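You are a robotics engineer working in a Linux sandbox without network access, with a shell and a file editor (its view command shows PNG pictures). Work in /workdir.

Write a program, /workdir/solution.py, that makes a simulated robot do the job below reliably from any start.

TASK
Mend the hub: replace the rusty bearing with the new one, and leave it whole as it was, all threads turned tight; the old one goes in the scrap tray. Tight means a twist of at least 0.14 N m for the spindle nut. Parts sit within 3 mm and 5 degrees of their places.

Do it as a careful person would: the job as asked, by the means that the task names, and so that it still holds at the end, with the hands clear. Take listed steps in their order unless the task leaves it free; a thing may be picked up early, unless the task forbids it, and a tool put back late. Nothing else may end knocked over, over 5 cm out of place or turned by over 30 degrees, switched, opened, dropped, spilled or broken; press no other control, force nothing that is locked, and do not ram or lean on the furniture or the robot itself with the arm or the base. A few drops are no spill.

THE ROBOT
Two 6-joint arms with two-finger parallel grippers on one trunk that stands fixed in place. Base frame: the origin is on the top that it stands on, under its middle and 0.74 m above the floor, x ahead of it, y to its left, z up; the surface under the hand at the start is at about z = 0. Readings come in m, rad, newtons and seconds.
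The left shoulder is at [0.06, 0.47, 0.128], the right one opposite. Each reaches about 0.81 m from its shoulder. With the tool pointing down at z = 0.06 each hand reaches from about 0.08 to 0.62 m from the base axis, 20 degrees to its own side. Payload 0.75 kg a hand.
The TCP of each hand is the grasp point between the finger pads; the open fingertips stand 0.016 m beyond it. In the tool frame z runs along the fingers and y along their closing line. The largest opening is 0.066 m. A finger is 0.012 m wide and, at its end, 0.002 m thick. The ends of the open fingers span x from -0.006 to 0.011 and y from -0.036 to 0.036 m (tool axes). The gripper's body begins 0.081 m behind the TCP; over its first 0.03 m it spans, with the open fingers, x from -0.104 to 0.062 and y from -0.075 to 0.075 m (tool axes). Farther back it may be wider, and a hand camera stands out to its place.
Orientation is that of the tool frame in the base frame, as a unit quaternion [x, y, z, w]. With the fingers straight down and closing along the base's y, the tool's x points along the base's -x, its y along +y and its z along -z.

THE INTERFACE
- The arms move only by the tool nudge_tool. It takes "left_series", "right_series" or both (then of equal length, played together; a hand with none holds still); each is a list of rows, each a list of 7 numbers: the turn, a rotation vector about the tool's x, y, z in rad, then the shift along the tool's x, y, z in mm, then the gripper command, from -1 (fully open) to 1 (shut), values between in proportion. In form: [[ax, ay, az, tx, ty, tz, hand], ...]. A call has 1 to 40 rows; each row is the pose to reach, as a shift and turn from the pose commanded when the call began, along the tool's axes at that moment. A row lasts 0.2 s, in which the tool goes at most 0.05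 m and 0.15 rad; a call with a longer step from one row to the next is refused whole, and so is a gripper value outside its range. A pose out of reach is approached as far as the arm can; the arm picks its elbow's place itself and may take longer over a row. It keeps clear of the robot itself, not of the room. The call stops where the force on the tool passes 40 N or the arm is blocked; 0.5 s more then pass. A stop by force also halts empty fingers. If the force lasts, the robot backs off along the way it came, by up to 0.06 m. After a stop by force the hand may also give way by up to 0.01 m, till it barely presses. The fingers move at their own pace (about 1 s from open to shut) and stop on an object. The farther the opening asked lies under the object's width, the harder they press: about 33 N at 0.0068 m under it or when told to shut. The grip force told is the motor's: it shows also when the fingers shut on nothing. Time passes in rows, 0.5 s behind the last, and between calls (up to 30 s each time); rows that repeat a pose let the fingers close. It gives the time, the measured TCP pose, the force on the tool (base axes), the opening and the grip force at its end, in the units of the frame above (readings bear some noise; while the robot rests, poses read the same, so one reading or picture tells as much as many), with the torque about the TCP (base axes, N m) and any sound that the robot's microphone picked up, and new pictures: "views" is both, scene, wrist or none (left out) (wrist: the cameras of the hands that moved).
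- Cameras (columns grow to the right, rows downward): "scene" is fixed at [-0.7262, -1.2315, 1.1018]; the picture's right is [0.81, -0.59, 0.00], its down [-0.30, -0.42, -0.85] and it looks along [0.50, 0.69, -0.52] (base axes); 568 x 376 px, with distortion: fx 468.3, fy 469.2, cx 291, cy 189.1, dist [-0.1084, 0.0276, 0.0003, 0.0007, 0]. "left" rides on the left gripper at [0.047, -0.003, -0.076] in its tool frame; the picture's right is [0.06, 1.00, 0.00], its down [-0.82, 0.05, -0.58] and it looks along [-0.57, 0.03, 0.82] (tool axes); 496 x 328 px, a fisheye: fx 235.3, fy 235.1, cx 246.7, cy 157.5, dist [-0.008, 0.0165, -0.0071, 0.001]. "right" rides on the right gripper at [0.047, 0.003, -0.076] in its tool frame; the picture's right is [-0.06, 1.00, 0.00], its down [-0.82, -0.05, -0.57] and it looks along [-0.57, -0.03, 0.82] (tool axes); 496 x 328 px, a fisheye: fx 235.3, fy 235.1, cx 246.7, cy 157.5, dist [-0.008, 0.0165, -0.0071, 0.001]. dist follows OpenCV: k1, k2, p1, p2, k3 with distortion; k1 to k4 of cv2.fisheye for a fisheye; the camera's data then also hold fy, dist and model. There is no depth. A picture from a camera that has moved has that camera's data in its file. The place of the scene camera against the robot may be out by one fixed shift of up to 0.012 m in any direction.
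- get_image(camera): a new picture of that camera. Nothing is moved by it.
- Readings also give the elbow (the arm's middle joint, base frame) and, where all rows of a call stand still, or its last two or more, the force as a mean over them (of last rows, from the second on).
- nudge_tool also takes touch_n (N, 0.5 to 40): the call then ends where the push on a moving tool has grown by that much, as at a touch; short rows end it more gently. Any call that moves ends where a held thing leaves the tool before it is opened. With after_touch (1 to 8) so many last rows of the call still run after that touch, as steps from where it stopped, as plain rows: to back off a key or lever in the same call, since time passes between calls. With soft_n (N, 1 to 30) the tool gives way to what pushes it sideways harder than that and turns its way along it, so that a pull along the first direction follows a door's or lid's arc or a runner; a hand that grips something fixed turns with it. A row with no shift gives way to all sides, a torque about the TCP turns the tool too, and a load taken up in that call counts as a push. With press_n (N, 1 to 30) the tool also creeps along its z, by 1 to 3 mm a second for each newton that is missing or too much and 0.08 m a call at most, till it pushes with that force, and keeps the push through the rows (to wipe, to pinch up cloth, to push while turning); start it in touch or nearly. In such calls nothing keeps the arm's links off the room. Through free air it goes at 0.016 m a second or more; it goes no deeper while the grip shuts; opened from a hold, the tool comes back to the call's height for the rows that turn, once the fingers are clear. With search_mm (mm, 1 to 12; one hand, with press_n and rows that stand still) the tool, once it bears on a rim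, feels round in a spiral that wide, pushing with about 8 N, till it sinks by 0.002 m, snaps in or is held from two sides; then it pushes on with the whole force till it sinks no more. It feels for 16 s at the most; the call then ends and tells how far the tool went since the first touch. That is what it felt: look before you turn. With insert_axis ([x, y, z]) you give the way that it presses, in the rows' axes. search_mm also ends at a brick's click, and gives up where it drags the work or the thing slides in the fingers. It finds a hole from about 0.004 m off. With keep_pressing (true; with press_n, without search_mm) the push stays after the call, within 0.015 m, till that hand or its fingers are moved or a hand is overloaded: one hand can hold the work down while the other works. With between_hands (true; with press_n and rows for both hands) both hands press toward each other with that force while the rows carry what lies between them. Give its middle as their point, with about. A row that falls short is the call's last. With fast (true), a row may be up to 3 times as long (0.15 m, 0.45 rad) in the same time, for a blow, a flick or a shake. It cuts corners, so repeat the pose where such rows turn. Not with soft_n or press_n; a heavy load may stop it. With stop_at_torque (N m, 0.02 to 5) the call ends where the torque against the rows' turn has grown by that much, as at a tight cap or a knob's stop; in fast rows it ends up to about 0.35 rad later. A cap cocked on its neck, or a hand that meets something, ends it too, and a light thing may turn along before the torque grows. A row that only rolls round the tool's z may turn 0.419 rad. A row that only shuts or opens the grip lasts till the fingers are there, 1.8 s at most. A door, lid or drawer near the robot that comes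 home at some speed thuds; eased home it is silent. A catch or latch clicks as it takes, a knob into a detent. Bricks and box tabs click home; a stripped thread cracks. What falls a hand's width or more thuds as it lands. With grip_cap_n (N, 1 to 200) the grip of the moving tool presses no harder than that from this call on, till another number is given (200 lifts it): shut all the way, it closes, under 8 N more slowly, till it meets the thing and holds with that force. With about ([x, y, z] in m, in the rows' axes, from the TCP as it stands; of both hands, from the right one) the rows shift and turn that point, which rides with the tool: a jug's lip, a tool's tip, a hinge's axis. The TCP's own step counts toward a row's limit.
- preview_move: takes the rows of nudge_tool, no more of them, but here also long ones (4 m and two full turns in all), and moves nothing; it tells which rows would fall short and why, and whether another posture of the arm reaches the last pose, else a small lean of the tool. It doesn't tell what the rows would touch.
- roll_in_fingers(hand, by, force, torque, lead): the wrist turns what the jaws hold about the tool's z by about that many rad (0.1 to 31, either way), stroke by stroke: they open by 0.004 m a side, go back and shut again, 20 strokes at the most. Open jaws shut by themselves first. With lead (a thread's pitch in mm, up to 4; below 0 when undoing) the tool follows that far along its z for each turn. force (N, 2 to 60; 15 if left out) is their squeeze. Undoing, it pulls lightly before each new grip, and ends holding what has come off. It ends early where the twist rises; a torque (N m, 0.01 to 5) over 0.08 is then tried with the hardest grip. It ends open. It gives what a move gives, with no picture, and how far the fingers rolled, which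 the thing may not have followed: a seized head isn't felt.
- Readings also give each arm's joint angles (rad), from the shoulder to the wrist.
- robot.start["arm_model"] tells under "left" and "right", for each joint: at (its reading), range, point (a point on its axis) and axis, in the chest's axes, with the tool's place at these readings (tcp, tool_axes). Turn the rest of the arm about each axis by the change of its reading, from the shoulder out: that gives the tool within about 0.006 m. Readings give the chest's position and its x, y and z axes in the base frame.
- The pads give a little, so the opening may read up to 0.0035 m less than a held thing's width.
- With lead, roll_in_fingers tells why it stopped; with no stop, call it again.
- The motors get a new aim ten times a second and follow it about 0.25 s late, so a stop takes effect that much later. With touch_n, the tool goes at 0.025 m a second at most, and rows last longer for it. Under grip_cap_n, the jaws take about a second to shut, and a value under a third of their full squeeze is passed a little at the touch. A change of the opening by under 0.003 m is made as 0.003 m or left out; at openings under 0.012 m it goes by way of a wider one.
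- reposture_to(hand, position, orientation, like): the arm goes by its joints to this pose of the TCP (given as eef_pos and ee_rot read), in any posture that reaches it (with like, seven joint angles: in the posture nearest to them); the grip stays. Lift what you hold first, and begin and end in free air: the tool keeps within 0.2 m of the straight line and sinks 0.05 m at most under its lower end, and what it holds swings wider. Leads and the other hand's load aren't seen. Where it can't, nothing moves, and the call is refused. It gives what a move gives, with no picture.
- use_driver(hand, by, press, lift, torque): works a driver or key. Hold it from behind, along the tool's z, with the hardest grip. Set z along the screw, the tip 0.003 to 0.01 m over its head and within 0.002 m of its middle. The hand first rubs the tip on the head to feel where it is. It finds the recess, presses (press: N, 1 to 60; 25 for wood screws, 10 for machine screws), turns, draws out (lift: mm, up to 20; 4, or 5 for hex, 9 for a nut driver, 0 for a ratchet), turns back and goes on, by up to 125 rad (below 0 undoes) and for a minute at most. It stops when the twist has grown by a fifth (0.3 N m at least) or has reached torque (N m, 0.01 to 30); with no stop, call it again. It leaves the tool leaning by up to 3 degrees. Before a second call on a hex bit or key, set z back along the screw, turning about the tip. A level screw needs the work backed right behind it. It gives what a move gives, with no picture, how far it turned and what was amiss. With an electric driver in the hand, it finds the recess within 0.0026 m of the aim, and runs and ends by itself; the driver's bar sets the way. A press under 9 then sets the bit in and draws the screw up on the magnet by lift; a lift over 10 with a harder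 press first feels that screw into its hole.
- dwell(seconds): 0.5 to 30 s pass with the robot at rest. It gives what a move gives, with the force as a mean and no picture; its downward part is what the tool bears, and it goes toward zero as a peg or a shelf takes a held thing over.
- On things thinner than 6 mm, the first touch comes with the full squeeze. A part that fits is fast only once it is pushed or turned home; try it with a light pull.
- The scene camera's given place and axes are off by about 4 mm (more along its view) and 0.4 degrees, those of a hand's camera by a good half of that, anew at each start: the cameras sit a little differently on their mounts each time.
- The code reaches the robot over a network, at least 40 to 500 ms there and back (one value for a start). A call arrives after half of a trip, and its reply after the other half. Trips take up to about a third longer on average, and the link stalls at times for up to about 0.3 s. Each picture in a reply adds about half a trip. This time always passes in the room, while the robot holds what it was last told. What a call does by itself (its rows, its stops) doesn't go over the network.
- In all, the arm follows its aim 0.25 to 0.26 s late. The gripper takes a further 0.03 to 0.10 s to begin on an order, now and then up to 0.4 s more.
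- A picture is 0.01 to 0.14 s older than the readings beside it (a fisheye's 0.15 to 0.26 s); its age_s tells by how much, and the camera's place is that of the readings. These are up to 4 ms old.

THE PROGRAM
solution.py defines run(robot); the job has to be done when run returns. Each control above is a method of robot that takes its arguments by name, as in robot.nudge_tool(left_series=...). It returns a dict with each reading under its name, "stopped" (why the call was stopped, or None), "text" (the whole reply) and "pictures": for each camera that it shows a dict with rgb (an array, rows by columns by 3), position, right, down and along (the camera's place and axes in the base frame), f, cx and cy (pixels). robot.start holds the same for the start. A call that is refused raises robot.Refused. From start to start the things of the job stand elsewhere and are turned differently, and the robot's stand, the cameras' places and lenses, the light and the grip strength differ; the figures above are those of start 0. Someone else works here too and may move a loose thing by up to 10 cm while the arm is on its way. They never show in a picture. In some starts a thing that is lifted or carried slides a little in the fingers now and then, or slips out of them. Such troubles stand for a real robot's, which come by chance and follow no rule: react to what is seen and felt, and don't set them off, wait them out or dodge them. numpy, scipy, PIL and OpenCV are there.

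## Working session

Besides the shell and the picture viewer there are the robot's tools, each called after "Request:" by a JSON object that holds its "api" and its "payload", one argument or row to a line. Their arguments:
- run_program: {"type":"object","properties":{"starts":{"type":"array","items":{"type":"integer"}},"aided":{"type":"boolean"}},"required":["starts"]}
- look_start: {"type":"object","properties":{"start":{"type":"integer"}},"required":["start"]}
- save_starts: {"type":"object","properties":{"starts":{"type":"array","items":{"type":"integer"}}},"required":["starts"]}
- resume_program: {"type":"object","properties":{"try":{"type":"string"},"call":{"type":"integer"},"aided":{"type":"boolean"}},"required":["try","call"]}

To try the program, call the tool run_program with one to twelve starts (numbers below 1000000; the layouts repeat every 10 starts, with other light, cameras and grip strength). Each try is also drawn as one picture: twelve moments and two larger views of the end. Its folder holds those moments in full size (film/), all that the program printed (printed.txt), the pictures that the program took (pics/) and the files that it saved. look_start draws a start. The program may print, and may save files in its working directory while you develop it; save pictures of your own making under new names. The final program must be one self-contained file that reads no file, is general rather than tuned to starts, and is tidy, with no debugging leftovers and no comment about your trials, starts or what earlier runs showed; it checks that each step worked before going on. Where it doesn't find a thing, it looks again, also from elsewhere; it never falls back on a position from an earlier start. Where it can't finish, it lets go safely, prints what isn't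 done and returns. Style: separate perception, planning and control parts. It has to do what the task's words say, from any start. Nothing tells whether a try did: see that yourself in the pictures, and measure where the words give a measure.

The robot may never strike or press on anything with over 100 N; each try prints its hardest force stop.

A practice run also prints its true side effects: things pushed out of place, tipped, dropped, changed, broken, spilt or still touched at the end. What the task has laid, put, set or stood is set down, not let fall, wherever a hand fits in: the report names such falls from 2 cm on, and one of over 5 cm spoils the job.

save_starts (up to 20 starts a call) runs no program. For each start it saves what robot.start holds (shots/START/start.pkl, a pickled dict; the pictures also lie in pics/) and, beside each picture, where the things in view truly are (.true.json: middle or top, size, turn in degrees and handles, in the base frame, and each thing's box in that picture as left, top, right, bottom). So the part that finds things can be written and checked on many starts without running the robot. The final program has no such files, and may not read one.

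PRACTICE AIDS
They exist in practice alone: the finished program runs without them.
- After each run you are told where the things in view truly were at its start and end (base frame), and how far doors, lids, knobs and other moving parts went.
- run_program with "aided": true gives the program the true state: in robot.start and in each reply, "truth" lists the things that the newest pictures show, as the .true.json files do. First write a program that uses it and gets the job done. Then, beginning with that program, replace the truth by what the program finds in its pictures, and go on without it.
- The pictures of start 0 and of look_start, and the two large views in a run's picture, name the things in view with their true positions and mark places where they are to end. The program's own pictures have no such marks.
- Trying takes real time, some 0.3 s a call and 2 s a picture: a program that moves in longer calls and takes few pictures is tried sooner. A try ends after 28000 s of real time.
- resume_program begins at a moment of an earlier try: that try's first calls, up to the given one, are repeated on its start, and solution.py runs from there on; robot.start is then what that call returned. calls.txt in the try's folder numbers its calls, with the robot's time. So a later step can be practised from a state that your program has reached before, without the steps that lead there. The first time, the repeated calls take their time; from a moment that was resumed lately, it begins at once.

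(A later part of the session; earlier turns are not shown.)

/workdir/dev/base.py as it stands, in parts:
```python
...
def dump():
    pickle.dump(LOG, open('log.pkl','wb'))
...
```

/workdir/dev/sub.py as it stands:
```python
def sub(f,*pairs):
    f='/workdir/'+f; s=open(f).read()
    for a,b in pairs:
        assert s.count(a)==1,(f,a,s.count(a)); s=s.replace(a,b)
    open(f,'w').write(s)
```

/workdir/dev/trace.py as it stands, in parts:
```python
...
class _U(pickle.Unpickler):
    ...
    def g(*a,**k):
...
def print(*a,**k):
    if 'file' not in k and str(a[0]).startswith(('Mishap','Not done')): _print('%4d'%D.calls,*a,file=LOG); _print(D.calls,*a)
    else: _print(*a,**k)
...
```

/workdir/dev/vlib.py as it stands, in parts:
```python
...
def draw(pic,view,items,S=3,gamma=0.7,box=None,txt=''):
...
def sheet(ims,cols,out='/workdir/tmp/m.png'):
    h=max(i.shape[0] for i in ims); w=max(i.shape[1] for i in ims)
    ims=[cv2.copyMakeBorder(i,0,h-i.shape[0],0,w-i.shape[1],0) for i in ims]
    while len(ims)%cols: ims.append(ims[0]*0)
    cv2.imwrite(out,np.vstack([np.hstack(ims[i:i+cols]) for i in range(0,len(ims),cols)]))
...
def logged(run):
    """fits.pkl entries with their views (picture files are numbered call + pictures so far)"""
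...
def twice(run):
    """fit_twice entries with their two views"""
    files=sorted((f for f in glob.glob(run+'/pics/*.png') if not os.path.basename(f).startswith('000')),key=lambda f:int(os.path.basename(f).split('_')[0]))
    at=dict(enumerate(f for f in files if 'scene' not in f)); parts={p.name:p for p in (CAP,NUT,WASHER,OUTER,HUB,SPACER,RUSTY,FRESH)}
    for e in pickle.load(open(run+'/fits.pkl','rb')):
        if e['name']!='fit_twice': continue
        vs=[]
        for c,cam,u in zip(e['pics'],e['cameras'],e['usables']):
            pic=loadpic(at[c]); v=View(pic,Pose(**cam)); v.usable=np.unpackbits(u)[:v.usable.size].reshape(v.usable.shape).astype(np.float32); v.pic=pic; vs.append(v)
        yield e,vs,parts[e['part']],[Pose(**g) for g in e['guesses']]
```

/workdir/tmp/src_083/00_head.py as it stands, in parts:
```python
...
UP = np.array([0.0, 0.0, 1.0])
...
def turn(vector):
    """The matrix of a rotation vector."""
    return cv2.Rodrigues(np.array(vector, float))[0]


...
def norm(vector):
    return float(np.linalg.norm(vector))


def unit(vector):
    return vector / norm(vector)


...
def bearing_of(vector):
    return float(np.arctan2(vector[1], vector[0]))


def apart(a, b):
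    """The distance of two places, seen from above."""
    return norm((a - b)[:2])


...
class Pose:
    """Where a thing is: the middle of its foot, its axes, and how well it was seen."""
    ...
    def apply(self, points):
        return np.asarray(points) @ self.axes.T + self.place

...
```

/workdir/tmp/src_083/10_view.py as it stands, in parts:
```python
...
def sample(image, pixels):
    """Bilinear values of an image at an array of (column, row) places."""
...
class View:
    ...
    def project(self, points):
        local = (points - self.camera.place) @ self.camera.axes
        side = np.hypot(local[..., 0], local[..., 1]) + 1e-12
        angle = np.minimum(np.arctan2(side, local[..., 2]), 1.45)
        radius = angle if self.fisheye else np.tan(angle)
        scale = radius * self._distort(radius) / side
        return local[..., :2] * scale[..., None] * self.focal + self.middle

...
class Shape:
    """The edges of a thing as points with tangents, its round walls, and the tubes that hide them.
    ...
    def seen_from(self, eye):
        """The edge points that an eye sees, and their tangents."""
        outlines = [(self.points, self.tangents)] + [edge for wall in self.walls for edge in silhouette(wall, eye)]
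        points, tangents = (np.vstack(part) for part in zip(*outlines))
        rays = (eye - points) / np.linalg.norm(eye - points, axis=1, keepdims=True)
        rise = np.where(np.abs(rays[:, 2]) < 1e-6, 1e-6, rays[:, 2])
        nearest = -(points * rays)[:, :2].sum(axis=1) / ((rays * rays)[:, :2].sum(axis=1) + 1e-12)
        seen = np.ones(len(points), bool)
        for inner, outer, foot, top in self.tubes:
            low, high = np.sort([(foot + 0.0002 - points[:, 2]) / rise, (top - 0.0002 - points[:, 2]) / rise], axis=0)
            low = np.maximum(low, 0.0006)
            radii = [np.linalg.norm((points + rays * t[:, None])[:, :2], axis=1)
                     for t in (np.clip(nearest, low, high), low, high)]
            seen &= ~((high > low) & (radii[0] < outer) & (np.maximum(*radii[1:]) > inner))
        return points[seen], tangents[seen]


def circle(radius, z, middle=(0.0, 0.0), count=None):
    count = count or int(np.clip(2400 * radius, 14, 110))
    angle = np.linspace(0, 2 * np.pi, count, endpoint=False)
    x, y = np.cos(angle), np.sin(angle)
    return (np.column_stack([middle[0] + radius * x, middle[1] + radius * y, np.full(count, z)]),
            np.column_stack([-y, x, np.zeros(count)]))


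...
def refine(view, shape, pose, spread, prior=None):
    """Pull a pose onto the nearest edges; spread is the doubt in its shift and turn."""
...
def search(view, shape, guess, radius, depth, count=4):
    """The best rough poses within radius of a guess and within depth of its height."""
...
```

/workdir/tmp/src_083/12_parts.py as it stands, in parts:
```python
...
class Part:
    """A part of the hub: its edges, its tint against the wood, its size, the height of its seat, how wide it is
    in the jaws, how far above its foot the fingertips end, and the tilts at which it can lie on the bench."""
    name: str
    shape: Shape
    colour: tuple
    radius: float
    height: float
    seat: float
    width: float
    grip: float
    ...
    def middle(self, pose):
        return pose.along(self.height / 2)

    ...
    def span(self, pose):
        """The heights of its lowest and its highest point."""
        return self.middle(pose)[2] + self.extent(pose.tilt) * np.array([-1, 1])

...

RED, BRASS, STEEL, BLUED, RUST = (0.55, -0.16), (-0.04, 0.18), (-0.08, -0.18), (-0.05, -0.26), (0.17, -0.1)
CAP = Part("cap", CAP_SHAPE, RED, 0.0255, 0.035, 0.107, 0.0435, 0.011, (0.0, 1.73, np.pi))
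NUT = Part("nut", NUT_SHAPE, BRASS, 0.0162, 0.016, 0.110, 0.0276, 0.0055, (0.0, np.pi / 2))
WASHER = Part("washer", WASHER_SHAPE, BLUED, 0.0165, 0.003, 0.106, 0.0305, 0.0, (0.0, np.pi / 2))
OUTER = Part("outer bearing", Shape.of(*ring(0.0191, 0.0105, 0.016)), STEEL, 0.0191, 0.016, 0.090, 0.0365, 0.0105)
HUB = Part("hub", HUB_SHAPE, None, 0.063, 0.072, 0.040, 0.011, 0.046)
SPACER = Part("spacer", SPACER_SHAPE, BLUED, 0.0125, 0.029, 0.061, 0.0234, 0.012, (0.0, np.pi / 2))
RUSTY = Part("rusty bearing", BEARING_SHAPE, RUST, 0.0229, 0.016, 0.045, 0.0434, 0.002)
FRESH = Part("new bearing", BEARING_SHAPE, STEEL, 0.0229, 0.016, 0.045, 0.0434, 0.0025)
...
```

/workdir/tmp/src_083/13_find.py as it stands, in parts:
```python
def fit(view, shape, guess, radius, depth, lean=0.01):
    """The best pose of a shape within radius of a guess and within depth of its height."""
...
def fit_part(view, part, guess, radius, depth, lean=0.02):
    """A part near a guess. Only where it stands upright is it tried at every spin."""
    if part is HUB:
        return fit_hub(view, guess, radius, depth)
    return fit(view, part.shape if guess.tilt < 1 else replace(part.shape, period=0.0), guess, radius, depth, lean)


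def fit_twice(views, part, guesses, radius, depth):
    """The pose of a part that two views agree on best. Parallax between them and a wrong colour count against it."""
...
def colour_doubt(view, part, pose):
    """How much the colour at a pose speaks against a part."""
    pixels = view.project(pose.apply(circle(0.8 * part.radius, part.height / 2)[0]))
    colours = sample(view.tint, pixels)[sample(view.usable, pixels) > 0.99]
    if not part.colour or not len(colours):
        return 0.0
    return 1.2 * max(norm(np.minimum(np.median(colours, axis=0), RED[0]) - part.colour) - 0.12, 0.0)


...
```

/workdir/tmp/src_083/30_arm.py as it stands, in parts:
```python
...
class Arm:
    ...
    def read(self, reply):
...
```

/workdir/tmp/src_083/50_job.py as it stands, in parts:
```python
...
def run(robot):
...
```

```bash
cd /workdir && cat tmp/p1.py | head -20; cat > tmp/ev.py <<'E'
"""ev.py TAG [part words] : rerun fit_twice on logged views"""
import os; os.environ['OMP_NUM_THREADS']='1'; os.environ['OPENBLAS_NUM_THREADS']='1'
exec(open('/workdir/dev/vlib.py').read())
import re,time,multiprocessing as mp
cv2.setNumThreads(1)
tag=sys.argv[1]; names=sys.argv[2:]
if os.path.exists(f'/workdir/tmp/var_{tag}.py'): exec(open(f'/workdir/tmp/var_{tag}.py').read())
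def offset(run):
    d=[[float(x) for x in m.split()[:2]] for m in re.findall(r'our-stud hub d\[([^\]]*)\]',open(run+'/trace.txt').read())]
    return np.r_[np.median(d,axis=0)/1000,0] if d else np.zeros(3)
def work(run):
    out=[]; off=offset(run); seen=[]
    for k,(e,vs,part,gs) in enumerate(twice(run)):
        if part is HUB or names and not any(n in part.name for n in names) or not e['truth']: continue
        t=np.array(e['truth']['centre'])+off; c=np.mean([part.middle(g) for g in gs],axis=0); spindle=len({round(g.place[2],3) for g in gs if g.tilt<.01})>1
        present=apart(t,c)<e['args'][0]+0.008 and (spindle or abs(t[2]-c[2])<0.02)
        key=(part.name,present,*np.round(c/0.01))
        if seen.count(key)>=(3 if present else 1): continue
        seen.append(key)
        if spindle and 'regs' in globals(): gs=regs(part,gs)
        t0=time.process_time(); p=fit_twice(vs,part,gs,*e['args'])
        out.append(dict(run=run.split('/')[-1],k=k,part=part.name,spindle=spindle,present=present,tt=e['truth']['tilt'],pose=vars(p),err=norm(part.middle(p)-t),score=p.score,tilt=np.degrees(p.tilt),dt=time.process_time()-t0))
    return out
if __name__=='__main__':
    runs=[os.path.dirname(f) for f in sorted(glob.glob('/workdir/runs/*/fits.pkl')) if f.split('/')[3][:3]>='064']
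    with mp.Pool(2) as P: res=sum(P.map(work,runs,1),[])
    pickle.dump(res,open(f'/workdir/tmp/ev_{tag}.pkl','wb'))
    for n in sorted({r['part'] for r in res}):
        for sp in (False,True):
            R=[r for r in res if r['part']==n and r['spindle']==sp]
            if not R: continue
            f=lambda L:' '.join('%d%s'%(round(100*r['score']),'L'*(r['tilt']>60)+'t'*(8<r['tilt']<=60)) for r in sorted(L,key=lambda r:-r['score']))
            print(n,'spindle' if sp else 'bench','%.1fs'%np.mean([r['dt'] for r in R]))
            print('  hit ',f([r for r in R if r['present'] and r['err']<.008 and abs(r['tilt']-r['tt'])<10]))
            print('  miss',f([r for r in R if r['present'] and not(r['err']<.008 and abs(r['tilt']-r['tt'])<10)]))
            print('  none',f(sorted([r for r in R if not r['present']],key=lambda r:-r['score'])[:12]))
E
time python3 tmp/ev.py base
```

```text
import sys,io,pickle,glob
for f in sorted(glob.glob('/workdir/src/*.py')): exec(open(f).read())
exec(open('/workdir/dev/trace.py').read())
def state(run,step):
    D.spy=None
    return _U(open(f'/workdir/runs/{run}/state_{step:02d}.pkl','rb')).load()[2]
Still running in the background as job /tmp/bash_jobs.1000/da15bb50d14f (pid 16935).
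```

```bash
tail -n 12 /tmp/bash_jobs.1000/da15bb50d14f/stderr; cd /workdir; for r in runs/0{64,66,67}*; do echo $r $(ls $r/pics 2>/dev/null | wc -l); done | tr '\n' ' '; df -h /workdir | tail -1
```

```text
    with mp.Pool(2) as P: res=sum(P.map(work,runs,1),[])
                                  ~~~~~^^^^^^^^^^^^^
    return self._map_async(func, iterable, mapstar, chunksize).get()
           ~~~~~~~~~~~~~~~~~~~~~~~~~~~~~~~~~~~~~~~~~~~~~~~~~~~~~~~^^
    raise self._value
KeyError: 516

real	10m29.774s
user	19m33.344s
sys	0m18.627s
runs/064_start47 6 runs/066_start47 64 runs/067_start0 302 runs/067_start1 192 runs/067_start2 120 runs/067_start4 152 /dev/vda        252G  6.7G   75G   9% /
```

```bash
cd /workdir && python3 - <<'E'
s=open('dev/vlib.py').read()
s=s.replace("        if e['name']!='fit_twice': continue\n        vs=[]","        if e['name']!='fit_twice' or 'usables' not in e or max(e['pics']) not in at: continue\n        vs=[]")
open('dev/vlib.py','w').write(s)
E
cat > tmp/y2.py <<'E'
exec(open('/workdir/dev/vlib.py').read())
import time
for e,vs,part,gs in twice('/workdir/runs/083_start68'):
    p=Pose(**e['pose'])
    if part is SPACER and norm(p.place[:2]-[.188,.207])<0.04:
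        t0=time.time(); fits=[fit_part(vs[0],part,g,*e['args'],0.04) for g in gs]; print(time.time()-t0,e['truth'])
        for g,f in zip(gs,fits): print('%4.0f'%np.degrees(bearing_of(g.axes[:,2])),np.round(1000*part.middle(f)),'%.2f'%f.score,end=' | ')
        t=np.array([.191-.006,.205-.006,.012]); ims=[]
        for a in (25,205):
            ax=turn(np.radians(a)*UP)@turn([0,np.pi/2,0]); g=Pose(t-.0145*ax[:,2],ax)
            for v in vs:
                f=fit_part(v,part,g,.006,.004,.04); print('\n',a,np.round(1000*part.middle(f)),f.score); ims.append(draw(v.pic,v,[(part.shape,f)],S=4,box=90,txt='%.2f'%f.score))
        sheet(ims,4); break
E
python3 tmp/y2.py
```

```text
4.722854852676392 {'name': 'bearing spacer', 'centre': [0.191, 0.205, 0.012], 'size': [0.025, 0.025, 0.028], 'yaw': 115.0, 'tilt': 90, 'foot_top_z': [-0.004, 0.029]}
   0 [198. 185.  17.] 0.31 |    0 [186. 196.  14.] 0.25 |   13 [188. 197.   9.] 0.49 |   25 [187. 197.  10.] 0.48 |   38 [184. 202.  14.] 0.32 |   50 [194. 189.   9.] 0.21 |   63 [183. 200.  11.] 0.15 |   76 [185. 213.  15.] 0.19 |   88 [196. 227.  11.] 0.15 |  101 [193. 223.  10.] 0.33 |  113 [182. 219.  14.] 0.39 |  126 [200. 184.  11.] 0.30 |  139 [200. 187.  13.] 0.25 |  151 [196. 186.  15.] 0.24 |  164 [187. 214.  13.] 0.18 |  176 [186. 207.  11.] 0.17 | -171 [185. 203.  12.] 0.32 | -158 [187. 197.  11.] 0.50 | -146 [184. 202.  14.] 0.35 | -133 [193. 193.  13.] 0.22 | -121 [193. 189.   9.] 0.22 | -108 [205. 186.  14.] 0.24 |  -95 [196. 230.  12.] 0.16 |  -83 [205. 184.   8.] 0.33 |  -70 [204. 184.   9.] 0.33 |  -57 [201. 184.  13.] 0.36 |  -45 [199. 183.  10.] 0.35 |  -32 [197. 186.  14.] 0.33 |  -20 [194. 186.  17.] 0.22 |   -7 [187. 214.  13.] 0.20 | 
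 25 [185. 201.  12.] 0.4180354917908395

 25 [186. 200.  11.] 0.5272665222601819

 205 [187. 198.  12.] 0.4726028825415319

 205 [186. 201.  11.] 0.4771736567214539
```

View /workdir/tmp/m.png

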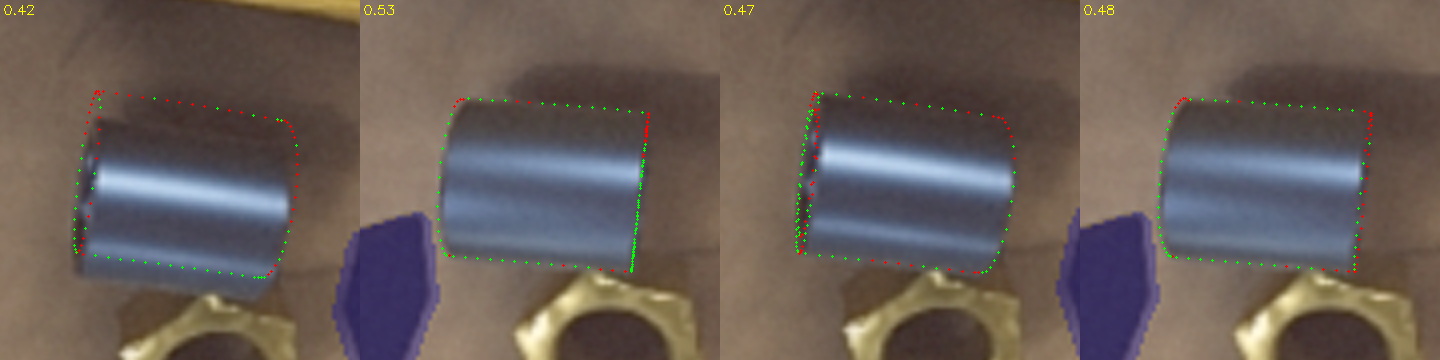

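```bash
cd /workdir && cat > tmp/y3.py <<'E'
exec(open('/workdir/dev/vlib.py').read())
if len(sys.argv)>1: exec(open(f'/workdir/tmp/var_{sys.argv[1]}.py').read())
n=0
for e,vs,part,gs in twice('/workdir/runs/083_start68'):
    p=Pose(**e['pose'])
    if part is SPACER and norm(p.place[:2]-[.188,.207])<0.04 and n<3:
        n+=1; fits=sorted((fit_part(vs[0],part,g,*e['args'],0.04) for g in gs),key=lambda p:-p.score); base=unit(vs[1].camera.place-vs[0].camera.place)
        for f in fits[:5]:
            s=fit(vs[1],part.shape,f,.003,.002,.04)
            print('%4.0f'%np.degrees(bearing_of(f.axes[:,2])),np.round(1000*part.middle(f)),'%.2f'%f.score,np.round(1000*part.middle(s)),'%.2f'%s.score,'par %.1f cd %.2f'%(1000*(part.middle(s)-part.middle(f))@base,colour_doubt(vs[0],part,f)), np.round(np.median(sample(vs[0].tint,vs[0].project(f.apply(circle(.01,.0145)[0]))),axis=0),2))
        print()
E
python3 tmp/y3.py
```

```text
-158 [187. 197.  11.] 0.50 [186. 200.  10.] 0.53 par 0.2 cd 0.28 [-0.33 -0.47]
  20 [188. 197.   9.] 0.49 [186. 199.   9.] 0.53 par -0.3 cd 0.29 [-0.33 -0.48]
  22 [187. 197.  10.] 0.48 [186. 200.  10.] 0.54 par -0.0 cd 0.28 [-0.33 -0.47]
 115 [182. 219.  14.] 0.39 [181. 222.  14.] 0.41 par 0.5 cd 0.06 [ 0.03 -0.1 ]
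 -57 [201. 184.  13.] 0.36 [200. 188.  13.] 0.29 par 0.1 cd 0.25 [-0.02  0.07]

-158 [187. 197.  11.] 0.51 [186. 200.  10.] 0.51 par 0.4 cd 0.28 [-0.32 -0.48]
  22 [185. 202.  13.] 0.39 [186. 201.  12.] 0.44 par 0.8 cd 0.18 [-0.24 -0.46]
-148 [191. 188.  11.] 0.38 [191. 192.  11.] 0.25 par 0.8 cd 0.18 [-0.22 -0.47]
 -57 [201. 184.  13.] 0.36 [199. 185.  13.] 0.24 par -1.5 cd 0.23 [-0.03  0.05]
  34 [184. 202.  13.] 0.33 [185. 202.  13.] 0.19 par 1.7 cd 0.17 [-0.24 -0.45]

-159 [187. 196.  10.] 0.45 [186. 200.  10.] 0.55 par 0.4 cd 0.26 [-0.3  -0.49]
  21 [187. 196.  10.] 0.45 [186. 199.  10.] 0.55 par 0.2 cd 0.27 [-0.31 -0.48]
 -55 [197. 188.  17.] 0.36 [198. 187.  17.] 0.30 par 0.5 cd 0.20 [-0.06  0.03]
-146 [183. 202.  13.] 0.36 [186. 203.  13.] 0.22 par 2.6 cd 0.14 [-0.21 -0.44]
 -45 [200. 187.  15.] 0.34 [198. 185.  15.] 0.27 par -2.5 cd 0.24 [-0.05  0.06]
```

```bash
cd /workdir && sed -n 70,82p dev/trace.py | cut -c1-420; cat tmp/x5.py | head -30 | cut -c1-200
```

```text
        if kind=='step' and (len(a[0])>1 or max(norm(x.aim.place-x.pose.place) for x in a[0])<0.06) and a[1]<0.0045: say('  ..',*[state(x) for x in a[0]])
        if kind=='fit' and not D.fitting:
            p=best_of(r) if isinstance(r,list) else r
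            if isinstance(p,Pose):
                say('~',name,'pic',D.pic,brief(p),near_truth(p))
                if name=='fit_twice': D.log.append(dict(pic=None,name=name,pics=[v.call for v in a[0]],cameras=[vars(v.camera) for v in a[0]],usables=[np.packbits(v.usable>0) for v in a[0]],pose=vars(p),part=a[1].name,guesses=[vars(g) for g in a[2]],args=a[3:],truth=D.truth.get(NAMES[a[1].name])))
                if isinstance(a[0],View): D.log.append(dict(pic=D.pic,name=name,camera=vars(a[0].camera),pose=vars(p),args=[(vars(x) if isinstance(x,(Pose,Shape)) else x.name if isinstance(x,Part) else x) for x in a[1:] if not isinstance(x,np.ndarray)],usable=np.packbits(a[0].usable>0)))
        return r
    if isinstance(owner,dict): owner[name]=g
    else: setattr(owner,name,g)
QUIET={'look_for','over_spindle','check_hold','load_height','holds','between_pads','steps','travel','carry','move','grip','places','foot','holding','way_to','lift','nearest','hand_for','attempt','examine_at','free_hands','let_down','clear','stop','release','sight','approach'}
for _c in (Hand,HubCarrier,Scout,Job):
    for _n,_f in list(vars(_c).items()):
exec(open('/workdir/dev/vlib.py').read())
import copy
from multiprocessing import Pool
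NOFOOT=Shape.of(*ring(0.0125,0.0099,0.029),tubes=[(0.0099,0.0122,0.0,0.029)],walls=[((0.0125,0.0),(0.0125,0.029))])
def one(run):
    out=[]
    for e,v in logged(run):
        if e['name']!='fit' or len(e['args'])<5 or e['args'][2:]!=[0.003,0.006,0.03]: continue
        g=Pose(**e['args'][1])
        kind='true' if abs(g.place[2]-SPACER.seat)<1e-4 else 'false' if abs(g.place[2]-FRESH.seat)<1e-4 else None
        if not kind or any(o[0]==kind for o in out): continue
        axis=at_height(g.place,0); seat=Pose(axis+SPACER.seat*UP); row=[]
        for mask in (None,{}, {FRESH:Pose(axis+FRESH.seat*UP)}):
            w=copy.copy(v); w.usable=v.usable.copy()
            if mask is not None: hide_stack(w,axis,mask)
            for shape in (SPACER.shape,NOFOOT):
                p=fit(w,with_tubes(shape,SPINDLE_TUBES,SPACER.seat),seat,.003,.006,.03); row.append(p.score)
        row.append(colour_doubt(v,SPACER,p))
        out.append((kind,run[-10:],*row))
    return out
runs=[r for r in sorted(glob.glob('/workdir/runs/058_*')+glob.glob('/workdir/runs/063_*')) if os.path.exists(r+'/fits.pkl')]
with Pool(os.cpu_count()) as p: res=sum(p.map(one,runs),[])
for kind in('true','false'):
    r=[x for x in res if x[0]==kind]; print(kind)
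    for k,l in enumerate(('none full','none nofoot','tip full','tip nofoot','brg full','brg nofoot','doubt')): print('  %12s'%l,' '.join('%2.0f'%(100*x[2+k]) for x in r))
```

```bash
cd /workdir && cat > tmp/y4.py <<'E'
import os; os.environ['OMP_NUM_THREADS']='1'; os.environ['OPENBLAS_NUM_THREADS']='1'
exec(open('/workdir/dev/vlib.py').read())
from multiprocessing import Pool
cv2.setNumThreads(1)
P={p.name:p for p in (CAP,NUT,WASHER,OUTER,SPACER,RUSTY,FRESH)}
T={'cap':'grease cap','nut':'pindle nut','washer':'dle washer','outer bearing':'er bearing','spacer':'ing spacer','rusty bearing':'ty bearing','new bearing':'new bearing'}
import re
def tint(v,part,p):
    px=v.project(p.apply(circle(0.8*part.radius,part.height/2)[0])); c=sample(v.tint,px)[sample(v.usable,px)>.99]
    return np.median(c,axis=0) if len(c) else np.full(2,np.nan)
def one(run):
    out=[]; lines={}; last=None; cur=None
    for l in open(run+'/trace.txt'):
        m=re.search(r'> (see_seat \w+|reach_for|take|mount|stow|scrap|examine) ?([a-z ]*)',l)
        if m and m.group(2).strip() in P: cur=m.group(2).strip()
        if m and m.group(1)=='scrap': cur='rusty bearing'
        m=re.search(r'~ (fit|fit_held) pic (\d+) P\((.*?)\)(.*)',l)
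        if m: lines[int(m.group(2))]=(cur,m.group(4))
    fits=pickle.load(open(run+'/fits.pkl','rb')); lastof={e['pic']:i for i,e in enumerate(fits)}
    for e,v in logged(run):
        if e['name'] not in('fit','fit_held') or e['pic'] not in lines or lines[e['pic']][0] is None: continue
        if vars(Pose(**fits[lastof[e['pic']]]['pose']))['score']!=e['pose']['score']: continue
        part=P[lines[e['pic']][0]]; p=Pose(**e['pose'])
        if e['name']=='fit' and len(e['args'][0]['points'])!=len(part.shape.points): continue
        m=re.search(re.escape(T[part.name])+r' d\[([^\]]*)\] t(\d+)',lines[e['pic']][1]); ok=bool(m) and abs(float(m.group(1).split()[2]))<(6 if p.tilt<1 else 20)
        ctx='held' if e['name']=='fit_held' else 'seat' if e['args'][2:]==[0.003,0.006,0.03] else 'lying' if p.tilt>1 else 'bench' if p.place[2]<.02 else 'high'
        out.append((part.name,ctx,ok,p.score,*tint(v,part,p),run.split('/')[-1],e['pic']))
    return out
runs=[os.path.dirname(f) for f in sorted(glob.glob('/workdir/runs/*/fits.pkl')) if f.split('/')[3][:3] in('058','063','067','071','080','083')]
with Pool(2) as p: res=sum(p.map(one,runs,1),[])
pickle.dump(res,open('/workdir/tmp/tints.pkl','wb'))
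for k in sorted({r[:3] for r in res}):
    a=np.array([r[3:6] for r in res if r[:3]==k])
    if k[2] or k[1]=='seat': print('%-14s%-6s%d n%3d'%(*k,len(a)),*['%s'%np.round(100*np.nanpercentile(a[:,i],[0,5,50,95,100])).astype(int) for i in range(3)])
E
time python3 tmp/y4.py
```

```text
cap           bench 1 n 92 [44 52 65 75 77] [53 60 79 89 90] [-20 -17 -14 -11 -11]
cap           held  1 n147 [22 56 65 70 74] [52 57 65 85 88] [-20 -20 -17 -14 -12]
cap           seat  0 n  3 [44 44 45 46 46] [-13 -13 -13 -12 -11] [-25 -25 -25 -25 -25]
cap           seat  1 n 43 [57 60 66 72 75] [58 59 66 85 87] [-19 -18 -17 -13 -11]
new bearing   bench 1 n139 [45 52 59 66 81] [-17 -15 -12  -8  -5] [-21 -20 -17 -13 -11]
new bearing   held  1 n119 [39 52 58 63 72] [-15 -13  -9  -2   1] [-21 -19 -17 -10  -8]
new bearing   seat  0 n  8 [36 36 37 39 40] [-13 -13 -12 -12 -11] [-21 -21 -21 -21 -21]
new bearing   seat  1 n 49 [40 42 49 55 58] [-10  -9  -7  -2  -1] [-17 -17 -15 -14 -13]
nut           bench 1 n 88 [49 51 58 62 65] [-8 -8 -5 -1  0] [11 17 24 29 30]
nut           held  1 n142 [35 38 44 53 57] [-4 -3 -1  7 11] [ 5  7 13 24 31]
nut           high  1 n 58 [44 48 54 65 67] [-7 -7 -5 -4 -4] [15 16 20 26 27]
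nut           seat  0 n  7 [27 27 27 28 28] [-9 -9 -8 -7 -7] [-21 -21 -21 -20 -20]
nut           seat  1 n 44 [50 51 56 64 65] [-7 -6 -5 -4 -3] [14 15 19 26 27]
outer bearing bench 1 n 19 [46 56 67 82 83] [-19 -19 -17 -12  -8] [-23 -22 -21 -17 -17]
outer bearing held  1 n 27 [41 46 59 75 80] [-19 -19 -10  -2  -2] [-25 -23 -20 -16 -16]
outer bearing high  1 n 18 [46 46 55 68 74] [-19 -19 -13  -9  -8] [-26 -25 -19 -15 -15]
outer bearing seat  0 n 13 [17 19 29 42 51] [-18 -17 -14  -6  -3] [-24 -24 -20 -17 -17]
outer bearing seat  1 n 44 [39 63 76 81 82] [-19 -18 -17 -11 -11] [-22 -22 -21 -17 -16]
rusty bearing bench 1 n 50 [65 71 80 84 86] [20 20 21 22 23] [-6 -3  0  3  3]
rusty bearing held  1 n 50 [49 52 57 64 66] [15 16 18 22 24] [-15 -15 -11  -5  -4]
spacer        bench 1 n106 [51 58 76 85 90] [-16 -14  -5   0   6] [-39 -34 -26 -21 -19]
spacer        held  1 n159 [42 48 55 66 72] [-25  -5   1   5   7] [-45 -29 -25 -18 -11]
spacer        high  1 n  6 [29 30 33 35 35] [-17 -17 -13   1   2] [-33 -33 -27 -19 -19]
spacer        lying 1 n  4 [54 55 61 66 67] [-29 -29 -24 -19 -19] [-48 -48 -43 -42 -42]
spacer        seat  0 n  7 [20 20 23 24 24] [14 18 27 28 28] [-6 -5 -1  0  0]
spacer        seat  1 n 69 [28 32 44 51 53] [-18 -17 -10  15  17] [-38 -36 -29 -15 -14]
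washer        bench 1 n 95 [66 78 89 94 95] [-11 -11  -6   0   2] [-27 -25 -21 -18 -17]
washer        held  1 n146 [38 43 66 83 85] [-11  -8  -3   2   7] [-27 -26 -22 -19 -18]
washer        high  1 n  4 [45 46 52 57 57] [-10 -10  -3   4   5] [-24 -24 -23 -22 -22]
washer        seat  0 n  7 [30 31 34 35 35] [-18 -18  -9   0   2] [-25 -24 -23 -22 -22]
washer        seat  1 n 51 [46 50 57 65 66] [-9 -9 -8 -2 -1] [-23 -23 -22 -20 -18]
real	1m42.923s
user	3m13.483s
sys	0m4.741s
```

```bash
cd /workdir && cat dev/sub.py && python3 - <<'E'
import sys; sys.path.insert(0,'dev')
from sub import sub
sub('src/12_parts.py',
('''    """A part of the hub: its edges, its tint against the wood, its size, the height of its seat, how wide it is
    in the jaws, how far above its foot the fingertips end, and the tilts at which it can lie on the bench."""''',
'''    """A part of the hub: its edges, the range of its tint against the wood, its size, the height of its seat, how
    wide it is in the jaws, how far above its foot the fingertips end, and the tilts at which it can lie."""'''),
('''RED, BRASS, STEEL, BLUED, RUST = (0.55, -0.16), (-0.04, 0.18), (-0.08, -0.18), (-0.05, -0.26), (0.17, -0.1)
''','''RED, BRASS, RUST = ((0.5, -0.22), (2.0, -0.1)), ((-0.1, 0.1), (0.05, 0.32)), ((0.13, -0.16), (0.26, 0.03))
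STEEL, BLUED = ((-0.2, -0.27), (0.0, -0.11)), ((-0.4, -0.55), (0.05, -0.18))
'''))
sub('src/13_find.py',
('''    return 1.2 * max(norm(np.minimum(np.median(colours, axis=0), RED[0]) - part.colour) - 0.12, 0.0)
''','''    colour = np.median(colours, axis=0)
    return 1.2 * max(norm(colour - np.clip(colour, *part.colour)) - 0.03, 0.0)
'''))
E
cat > tmp/var_col.py <<'E'
def regs(part,gs): return [g for g in gs if g.tilt<.01 or part.span(g)[0]>0.0995]
E
cat > tmp/var_thin.py <<'E'
def regs(part,gs): return [g for g in gs if g.tilt<.01 or part.span(g)[0]>0.0995]
_old=Shape.seen_from
def seen_from(self,eye):
    points,tangents=_old(self,eye)
    rays=(eye-points)/np.linalg.norm(eye-points,axis=1,keepdims=True)
    _,keep=np.unique(np.round(rays*norm(eye)/0.0012)@[1,1e3,1e6],return_index=True)
    return points[keep],tangents[keep]
Shape.seen_from=seen_from
E
(python3 tmp/ev.py col > tmp/ev_col.txt 2>&1; python3 tmp/ev.py thin > tmp/ev_thin.txt 2>&1) ; cat tmp/ev_col.txt tmp/ev_thin.txt
```

```text
def sub(f,*pairs):
    f='/workdir/'+f; s=open(f).read()
    for a,b in pairs:
        assert s.count(a)==1,(f,a,s.count(a)); s=s.replace(a,b)
    open(f,'w').write(s)
Still running in the background as job /tmp/bash_jobs.1000/6f32a67bf0d8 (pid 17093).
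```

```bash
cd /workdir; cat tmp/ev_col.txt; echo ======; cat tmp/ev_thin.txt
```

```text
cap bench 8.3s
Traceback (most recent call last):
  File "/workdir/tmp/ev.py", line 34, in <module>
    print('  hit ',f([r for r in R if r['present'] and r['err']<.008 and abs(r['tilt']-r['tt'])<10]))
                   ~^^^^^^^^^^^^^^^^^^^^^^^^^^^^^^^^^^^^^^^^^^^^^^^^^^^^^^^^^^^^^^^^^^^^^^^^^^^^^^^^
  File "/workdir/tmp/ev.py", line 32, in <lambda>
    f=lambda L:' '.join('%d%s'%(round(100*r['score']),'L'*(r['tilt']>60)+'t'*(8<r['tilt']<=60)) for r in sorted(L,key=lambda r:-r['score']))
               ~~~~~~~~^^^^^^^^^^^^^^^^^^^^^^^^^^^^^^^^^^^^^^^^^^^^^^^^^^^^^^^^^^^^^^^^^^^^^^^^^^^^^^^^^^^^^^^^^^^^^^^^^^^^^^^^^^^^^^^^^^^^^
  File "/workdir/tmp/ev.py", line 32, in <genexpr>
    f=lambda L:' '.join('%d%s'%(round(100*r['score']),'L'*(r['tilt']>60)+'t'*(8<r['tilt']<=60)) for r in sorted(L,key=lambda r:-r['score']))
                                                      ~~~^^~~~~~~~~~~~~~
TypeError: can't multiply sequence by non-int of type 'numpy.bool'
======
cap bench 8.0s
Traceback (most recent call last):
  File "/workdir/tmp/ev.py", line 34, in <module>
    print('  hit ',f([r for r in R if r['present'] and r['err']<.008 and abs(r['tilt']-r['tt'])<10]))
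                   ~^^^^^^^^^^^^^^^^^^^^^^^^^^^^^^^^^^^^^^^^^^^^^^^^^^^^^^^^^^^^^^^^^^^^^^^^^^^^^^^^
  File "/workdir/tmp/ev.py", line 32, in <lambda>
    f=lambda L:' '.join('%d%s'%(round(100*r['score']),'L'*(r['tilt']>60)+'t'*(8<r['tilt']<=60)) for r in sorted(L,key=lambda r:-r['score']))
               ~~~~~~~~^^^^^^^^^^^^^^^^^^^^^^^^^^^^^^^^^^^^^^^^^^^^^^^^^^^^^^^^^^^^^^^^^^^^^^^^^^^^^^^^^^^^^^^^^^^^^^^^^^^^^^^^^^^^^^^^^^^^^
  File "/workdir/tmp/ev.py", line 32, in <genexpr>
    f=lambda L:' '.join('%d%s'%(round(100*r['score']),'L'*(r['tilt']>60)+'t'*(8<r['tilt']<=60)) for r in sorted(L,key=lambda r:-r['score']))
                                                      ~~~^^~~~~~~~~~~~~~
TypeError: can't multiply sequence by non-int of type 'numpy.bool'
```

```bash
cd /workdir; cat > tmp/evs.py <<'E'
import pickle,sys,numpy as np
def show(res):
    for n in sorted({r['part'] for r in res}):
        for sp in (False,True):
            R=[r for r in res if r['part']==n and r['spindle']==sp]
            if not R: continue
            f=lambda L:' '.join('%d%s'%(round(100*r['score']),'L' if r['tilt']>60 else 't' if r['tilt']>8 else '') for r in sorted(L,key=lambda r:-r['score']))
            ok=lambda r:r['err']<.008 and abs(r['tilt']-r['tt'])<10
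            print(n,'spindle' if sp else 'bench','| hit',f([r for r in R if r['present'] and ok(r)]),'| miss',f([r for r in R if r['present'] and not ok(r)]),'| none',f(sorted([r for r in R if not r['present']],key=lambda r:-r['score'])[:8]))
if __name__=='__main__':
    for t in sys.argv[1:]: print('==',t); show(pickle.load(open(f'/workdir/tmp/ev_{t}.pkl','rb')))
E
python3 - <<'E'
s=open('/workdir/tmp/ev.py').read(); i=s.index("    for n in sorted({r['part']")
open('/workdir/tmp/ev.py','w').write(s[:i]+"    sys.path.insert(0,'/workdir/tmp'); import evs; evs.show(res)\n")
E
python3 tmp/evs.py col thin
```

```text
== col
cap bench | hit 73 | miss  | none -33L
cap spindle | hit  | miss  | none -25
new bearing bench | hit 63 59 57 57 56 50 50 10 | miss 36 28 | none 17 16 16 14 10 10 7 6
new bearing spindle | hit 43 | miss  | none 36 31
nut bench | hit  | miss 13L | none 29L 28L 27L 23L 17L 16L 15L 15L
nut spindle | hit 62 62 60 58 | miss  | none -4
outer bearing bench | hit  | miss  | none 14 14 13 11 11 11 11 8
outer bearing spindle | hit 51 51 50 49 49 48 48 47 | miss 43 34 21t 11 | none 
rusty bearing spindle | hit 45 41 41 | miss  | none 
spacer bench | hit 73L 69 65 59L 58L 52L 51L 50L | miss 63 | none 42L 36L 33L 33L 31L 31L 31L 31L
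spacer spindle | hit 35 33 32 25 | miss 28t 27 23 21 20 | none 18 10
washer bench | hit 85 | miss  | none 61L 52L 47L 41L 38L 35L 33 33L
washer spindle | hit 48 46t 44 43 40 38 34 | miss  | none 
== thin
cap bench | hit 74 | miss  | none -29L
cap spindle | hit  | miss  | none -26
new bearing bench | hit 63 59 57 57 56 51 50 10 | miss 36 33 | none 17 16 16 14 10 10 8 7
new bearing spindle | hit 42 | miss  | none 36 30
nut bench | hit  | miss 11L | none 29L 28L 27L 24L 20L 17L 15L 14L
nut spindle | hit 63 63 61 59 | miss  | none -4
outer bearing bench | hit  | miss  | none 14 14 13 11 11 11 11 8
outer bearing spindle | hit 51 51 50 49 49 48 48 47 | miss 43 34 21t 21t | none 
rusty bearing spindle | hit 47 43 43 | miss  | none 
spacer bench | hit 74L 69 65 62L 61L 55L 54L 53L | miss 63 | none 36L 35L 33L 33L 31L 30L 28L 27L
spacer spindle | hit 35 33 33 | miss 29 25 24 23 21 21 | none 19 10
washer bench | hit 85 | miss  | none 59L 41L 35L 33 32L 32L 31L 30L
washer spindle | hit 48 46t 44 43 40 38 34 | miss  | none 
```

```bash
cd /workdir; python3 - <<'E'
import sys; sys.path.insert(0,'dev')
from sub import sub
sub('src/10_view.py',
('''        """The edge points that an eye sees, and their tangents."""''','''        """The edge points that an eye sees, and their tangents; thinned out where they crowd together."""'''),
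('''        return points[seen], tangents[seen]
''','''        _, kept = np.unique(np.round(rays[seen] * norm(eye) / 0.0012) @ [1, 1e3, 1e6], return_index=True)
        return points[seen][kept], tangents[seen][kept]
'''))
E
cat > tmp/y5.py <<'E'
exec(open('/workdir/dev/vlib.py').read())
res=pickle.load(open('/workdir/tmp/ev_thin.pkl','rb')); ok=lambda r:r['err']<.008 and abs(r['tilt']-r['tt'])<10
bad=[r for r in res if r['present'] and (not ok(r) or r['score']<.3) and not(r['part']=='spacer' and r['spindle'])]; ims=[]
for run in sorted({r['run'] for r in bad}):
    for k,(e,vs,part,gs) in enumerate(twice('/workdir/runs/'+run)):
        for r in bad:
            if (r['run'],r['k'])==(run,k):
                p=Pose(**r['pose']); print(run,k,part.name,e['truth']['centre'],e['truth']['tilt'],np.round(part.middle(p),3),round(r['tilt']))
                ims.append(draw(vs[0].pic,vs[0],[(part.shape,p)],S=2,box=150,txt=f"{run} {k} {p.score:.2f} cd{colour_doubt(vs[0],part,p):.2f}"))
sheet(ims,5)
E
python3 tmp/y5.py
```

```text
080_start54 3 outer bearing [0.135, 0.058, 0.124] 48 [0.134 0.061 0.118] 0
081_start61 1 nut [-0.04, -0.104, 0.008] 0 [-0.057 -0.098  0.013] 90
082_start54 0 outer bearing [0.14, 0.051, 0.118] 1 [0.14  0.042 0.149] 46
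082_start54 10 outer bearing [0.14, 0.05, 0.098] 0 [0.15  0.061 0.149] 46
083_start68 69 new bearing [-0.028, -0.232, 0.008] 0 [-0.039 -0.234  0.01 ] 0
083_start69 1 new bearing [0.243, -0.223, 0.008] 0 [ 0.241 -0.218  0.003] 0
083_start69 5 new bearing [0.243, -0.223, 0.008] 0 [ 0.242 -0.216  0.002] 1
083_start70 1 spacer [0.283, 0.132, 0.014] 0 [0.283 0.141 0.007] 0
083_start71 1 outer bearing [0.139, -0.053, 0.124] 24 [ 0.136 -0.057  0.118] 0
```

View /workdir/tmp/m.png

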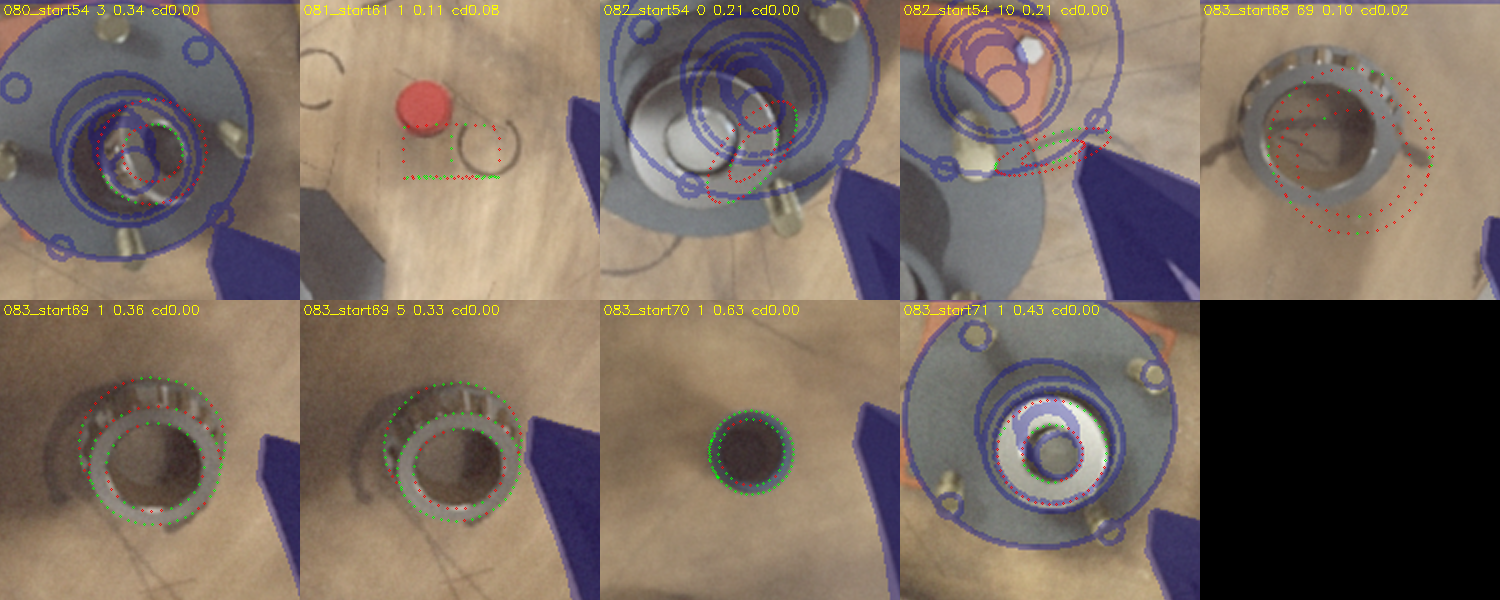

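```bash
cd /workdir; cat > tmp/y6.py <<'E'
exec(open('/workdir/dev/vlib.py').read())
res=pickle.load(open('/workdir/tmp/ev_thin.pkl','rb'))
good=[r for r in res if r['present'] and r['err']<.013 and r['score']>.3 and r['run'][:3] not in('081','082','064','066') and not(r['part']=='spacer' and r['spindle'])]
for run in sorted({r['run'] for r in good}):
    for k,(e,vs,part,gs) in enumerate(twice('/workdir/runs/'+run)):
        for r in good:
            if (r['run'],r['k'])==(run,k) and not r['spindle']:
                f=refine(vs[0],part.shape,Pose(**r['pose']),np.full(6,1e-5)); base=unit(vs[1].camera.place-vs[0].camera.place); sh=replace(part.shape,period=0.)
                s=fit(vs[1],sh,f,.003,.002,.04); w=fit(vs[1],sh,f,.008,.002,.04); d=1000*(part.middle(s)-part.middle(f)); d2=1000*(part.middle(w)-part.middle(f))
                print(run,k,part.name[:6],'%.2f = %.2f %.2f par %.1f cross %.1f | wide %.2f par %.1f cross %.1f'%(r['score'],f.score,s.score,d@base,np.cross(d,base)[2],w.score,d2@base,np.cross(d2,base)[2]))
E
python3 tmp/y6.py; grep -v "settle n\|> examine\|~ fit pic.*) $" runs/083_start69/trace.txt | sed -n '/^ 370 Mishap/,/=== step 14/p' | grep "fit_twice\|Mishap\|survey (\|> take" | cut -c1-150
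```

```text
067_start0 0 spacer 0.65 = 0.58 0.73 par -0.5 cross 3.2 | wide 0.74 par -0.5 cross 3.3
067_start1 0 new be 0.56 = 0.55 0.57 par -0.6 cross 2.0 | wide 0.57 par -0.6 cross 2.0
067_start2 0 cap 0.74 = 0.73 0.75 par 0.2 cross -3.4 | wide 0.75 par 0.2 cross -3.4
067_start2 1 spacer 0.74 = 0.77 0.72 par -0.8 cross -3.2 | wide 0.72 par -0.8 cross -3.2
071_start3 1 washer 0.85 = 0.91 0.80 par -0.1 cross -3.4 | wide 0.80 par -0.1 cross -3.5
080_start57 1 spacer 0.69 = 0.78 0.62 par -0.5 cross 0.3 | wide 0.62 par -0.5 cross 0.3
080_start58 0 spacer 0.62 = 0.62 0.62 par 0.8 cross -2.9 | wide 0.62 par 0.8 cross -2.9
080_start58 5 spacer 0.61 = 0.64 0.58 par 0.3 cross -3.2 | wide 0.59 par 0.3 cross -3.3
083_start65 1 new be 0.57 = 0.60 0.54 par -0.3 cross 1.9 | wide 0.54 par -0.3 cross 1.9
083_start66 0 new be 0.63 = 0.64 0.63 par -1.0 cross 1.3 | wide 0.62 par -1.0 cross 1.3
083_start68 0 new be 0.57 = 0.61 0.54 par -1.7 cross 0.7 | wide 0.54 par -1.8 cross 0.7
083_start68 1 spacer 0.55 = 0.52 0.59 par 0.1 cross -3.0 | wide 0.61 par 0.0 cross -3.0
083_start68 8 spacer 0.54 = 0.51 0.56 par 0.4 cross -3.3 | wide 0.57 par 0.4 cross -3.3
083_start68 17 spacer 0.53 = 0.47 0.60 par 0.3 cross -3.6 | wide 0.58 par 0.2 cross -3.6
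083_start68 71 new be 0.59 = 0.58 0.60 par -1.7 cross 0.9 | wide 0.60 par -1.7 cross 0.9
083_start68 83 new be 0.50 = 0.49 0.55 par -2.5 cross 0.2 | wide 0.56 par -2.5 cross 0.2
083_start68 94 new be 0.51 = 0.49 0.54 par -2.2 cross 0.2 | wide 0.55 par -2.2 cross 0.2
083_start69 1 new be 0.36 = 0.50 0.26 par 1.1 cross -1.9 | wide 0.63 par 1.1 cross -7.0
083_start70 1 spacer 0.63 = 0.78 0.50 par -1.3 cross 2.4 | wide 0.50 par -1.3 cross 2.4
 370 Mishap: the new bearing is not where it was.
 381     ~ fit_twice pic 381 P([ 120.3 -257.8    3.7] tilt 0.2 yaw 0 s-0.01) 
 391    < survey (   )
 401     ~ fit_twice pic 401 P([ 241.  -218.5   -4.8] tilt 0.3 yaw -0 s0.36) new bearing d[-2.   4.5 -4.8] t0 y-85.0
 414     ~ fit_twice pic 414 P([190.2 184.5   0.7] tilt 0.1 yaw -0 s-0.07) aring spacer d[ 7.2 19.5  0.7] t0 y-83.0
 421     ~ fit_twice pic 421 P([200.3 169.5   1.5] tilt 0.1 yaw 0 s0.02) aring spacer d[17.3  4.5  1.5] t0 y-83.0
 432     ~ fit_twice pic 432 P([209.7 339.5  -0. ] tilt 0.1 yaw 0 s-0.59) 
 445     ~ fit_twice pic 445 P([ 241.9 -216.4   -5.8] tilt 1.0 yaw 0 s0.28) new bearing d[-1.1  6.6 -5.8] t0 y-85.0
 457     ~ fit_twice pic 457 P([135.9 323.4   0.1] tilt 0.2 yaw -0 s-0.44) 
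 467     ~ fit_twice pic 467 P([212.8 339.3  -0.6] tilt 0.2 yaw -0 s-0.60) 
 477     ~ fit_twice pic 477 P([136.1  45.5  44.7] tilt 0.2 yaw -0 s0.36) 
 494     ~ fit_twice pic 494 P([ 185.6 -114.1   31.1] tilt 0.1 yaw -0 s-0.02) 
 507     ~ fit_twice pic 507 P([132.9 -46.5  30.8] tilt 0.1 yaw -0 s0.14) 
 519     ~ fit_twice pic 519 P([ 111.8 -116.8   30.1] tilt 0.5 yaw -0 s-0.01) 
 529     ~ fit_twice pic 529 P([ 164.2 -134.9   31.4] tilt 0.2 yaw -0 s0.04) 
 529    > take new bearing
```

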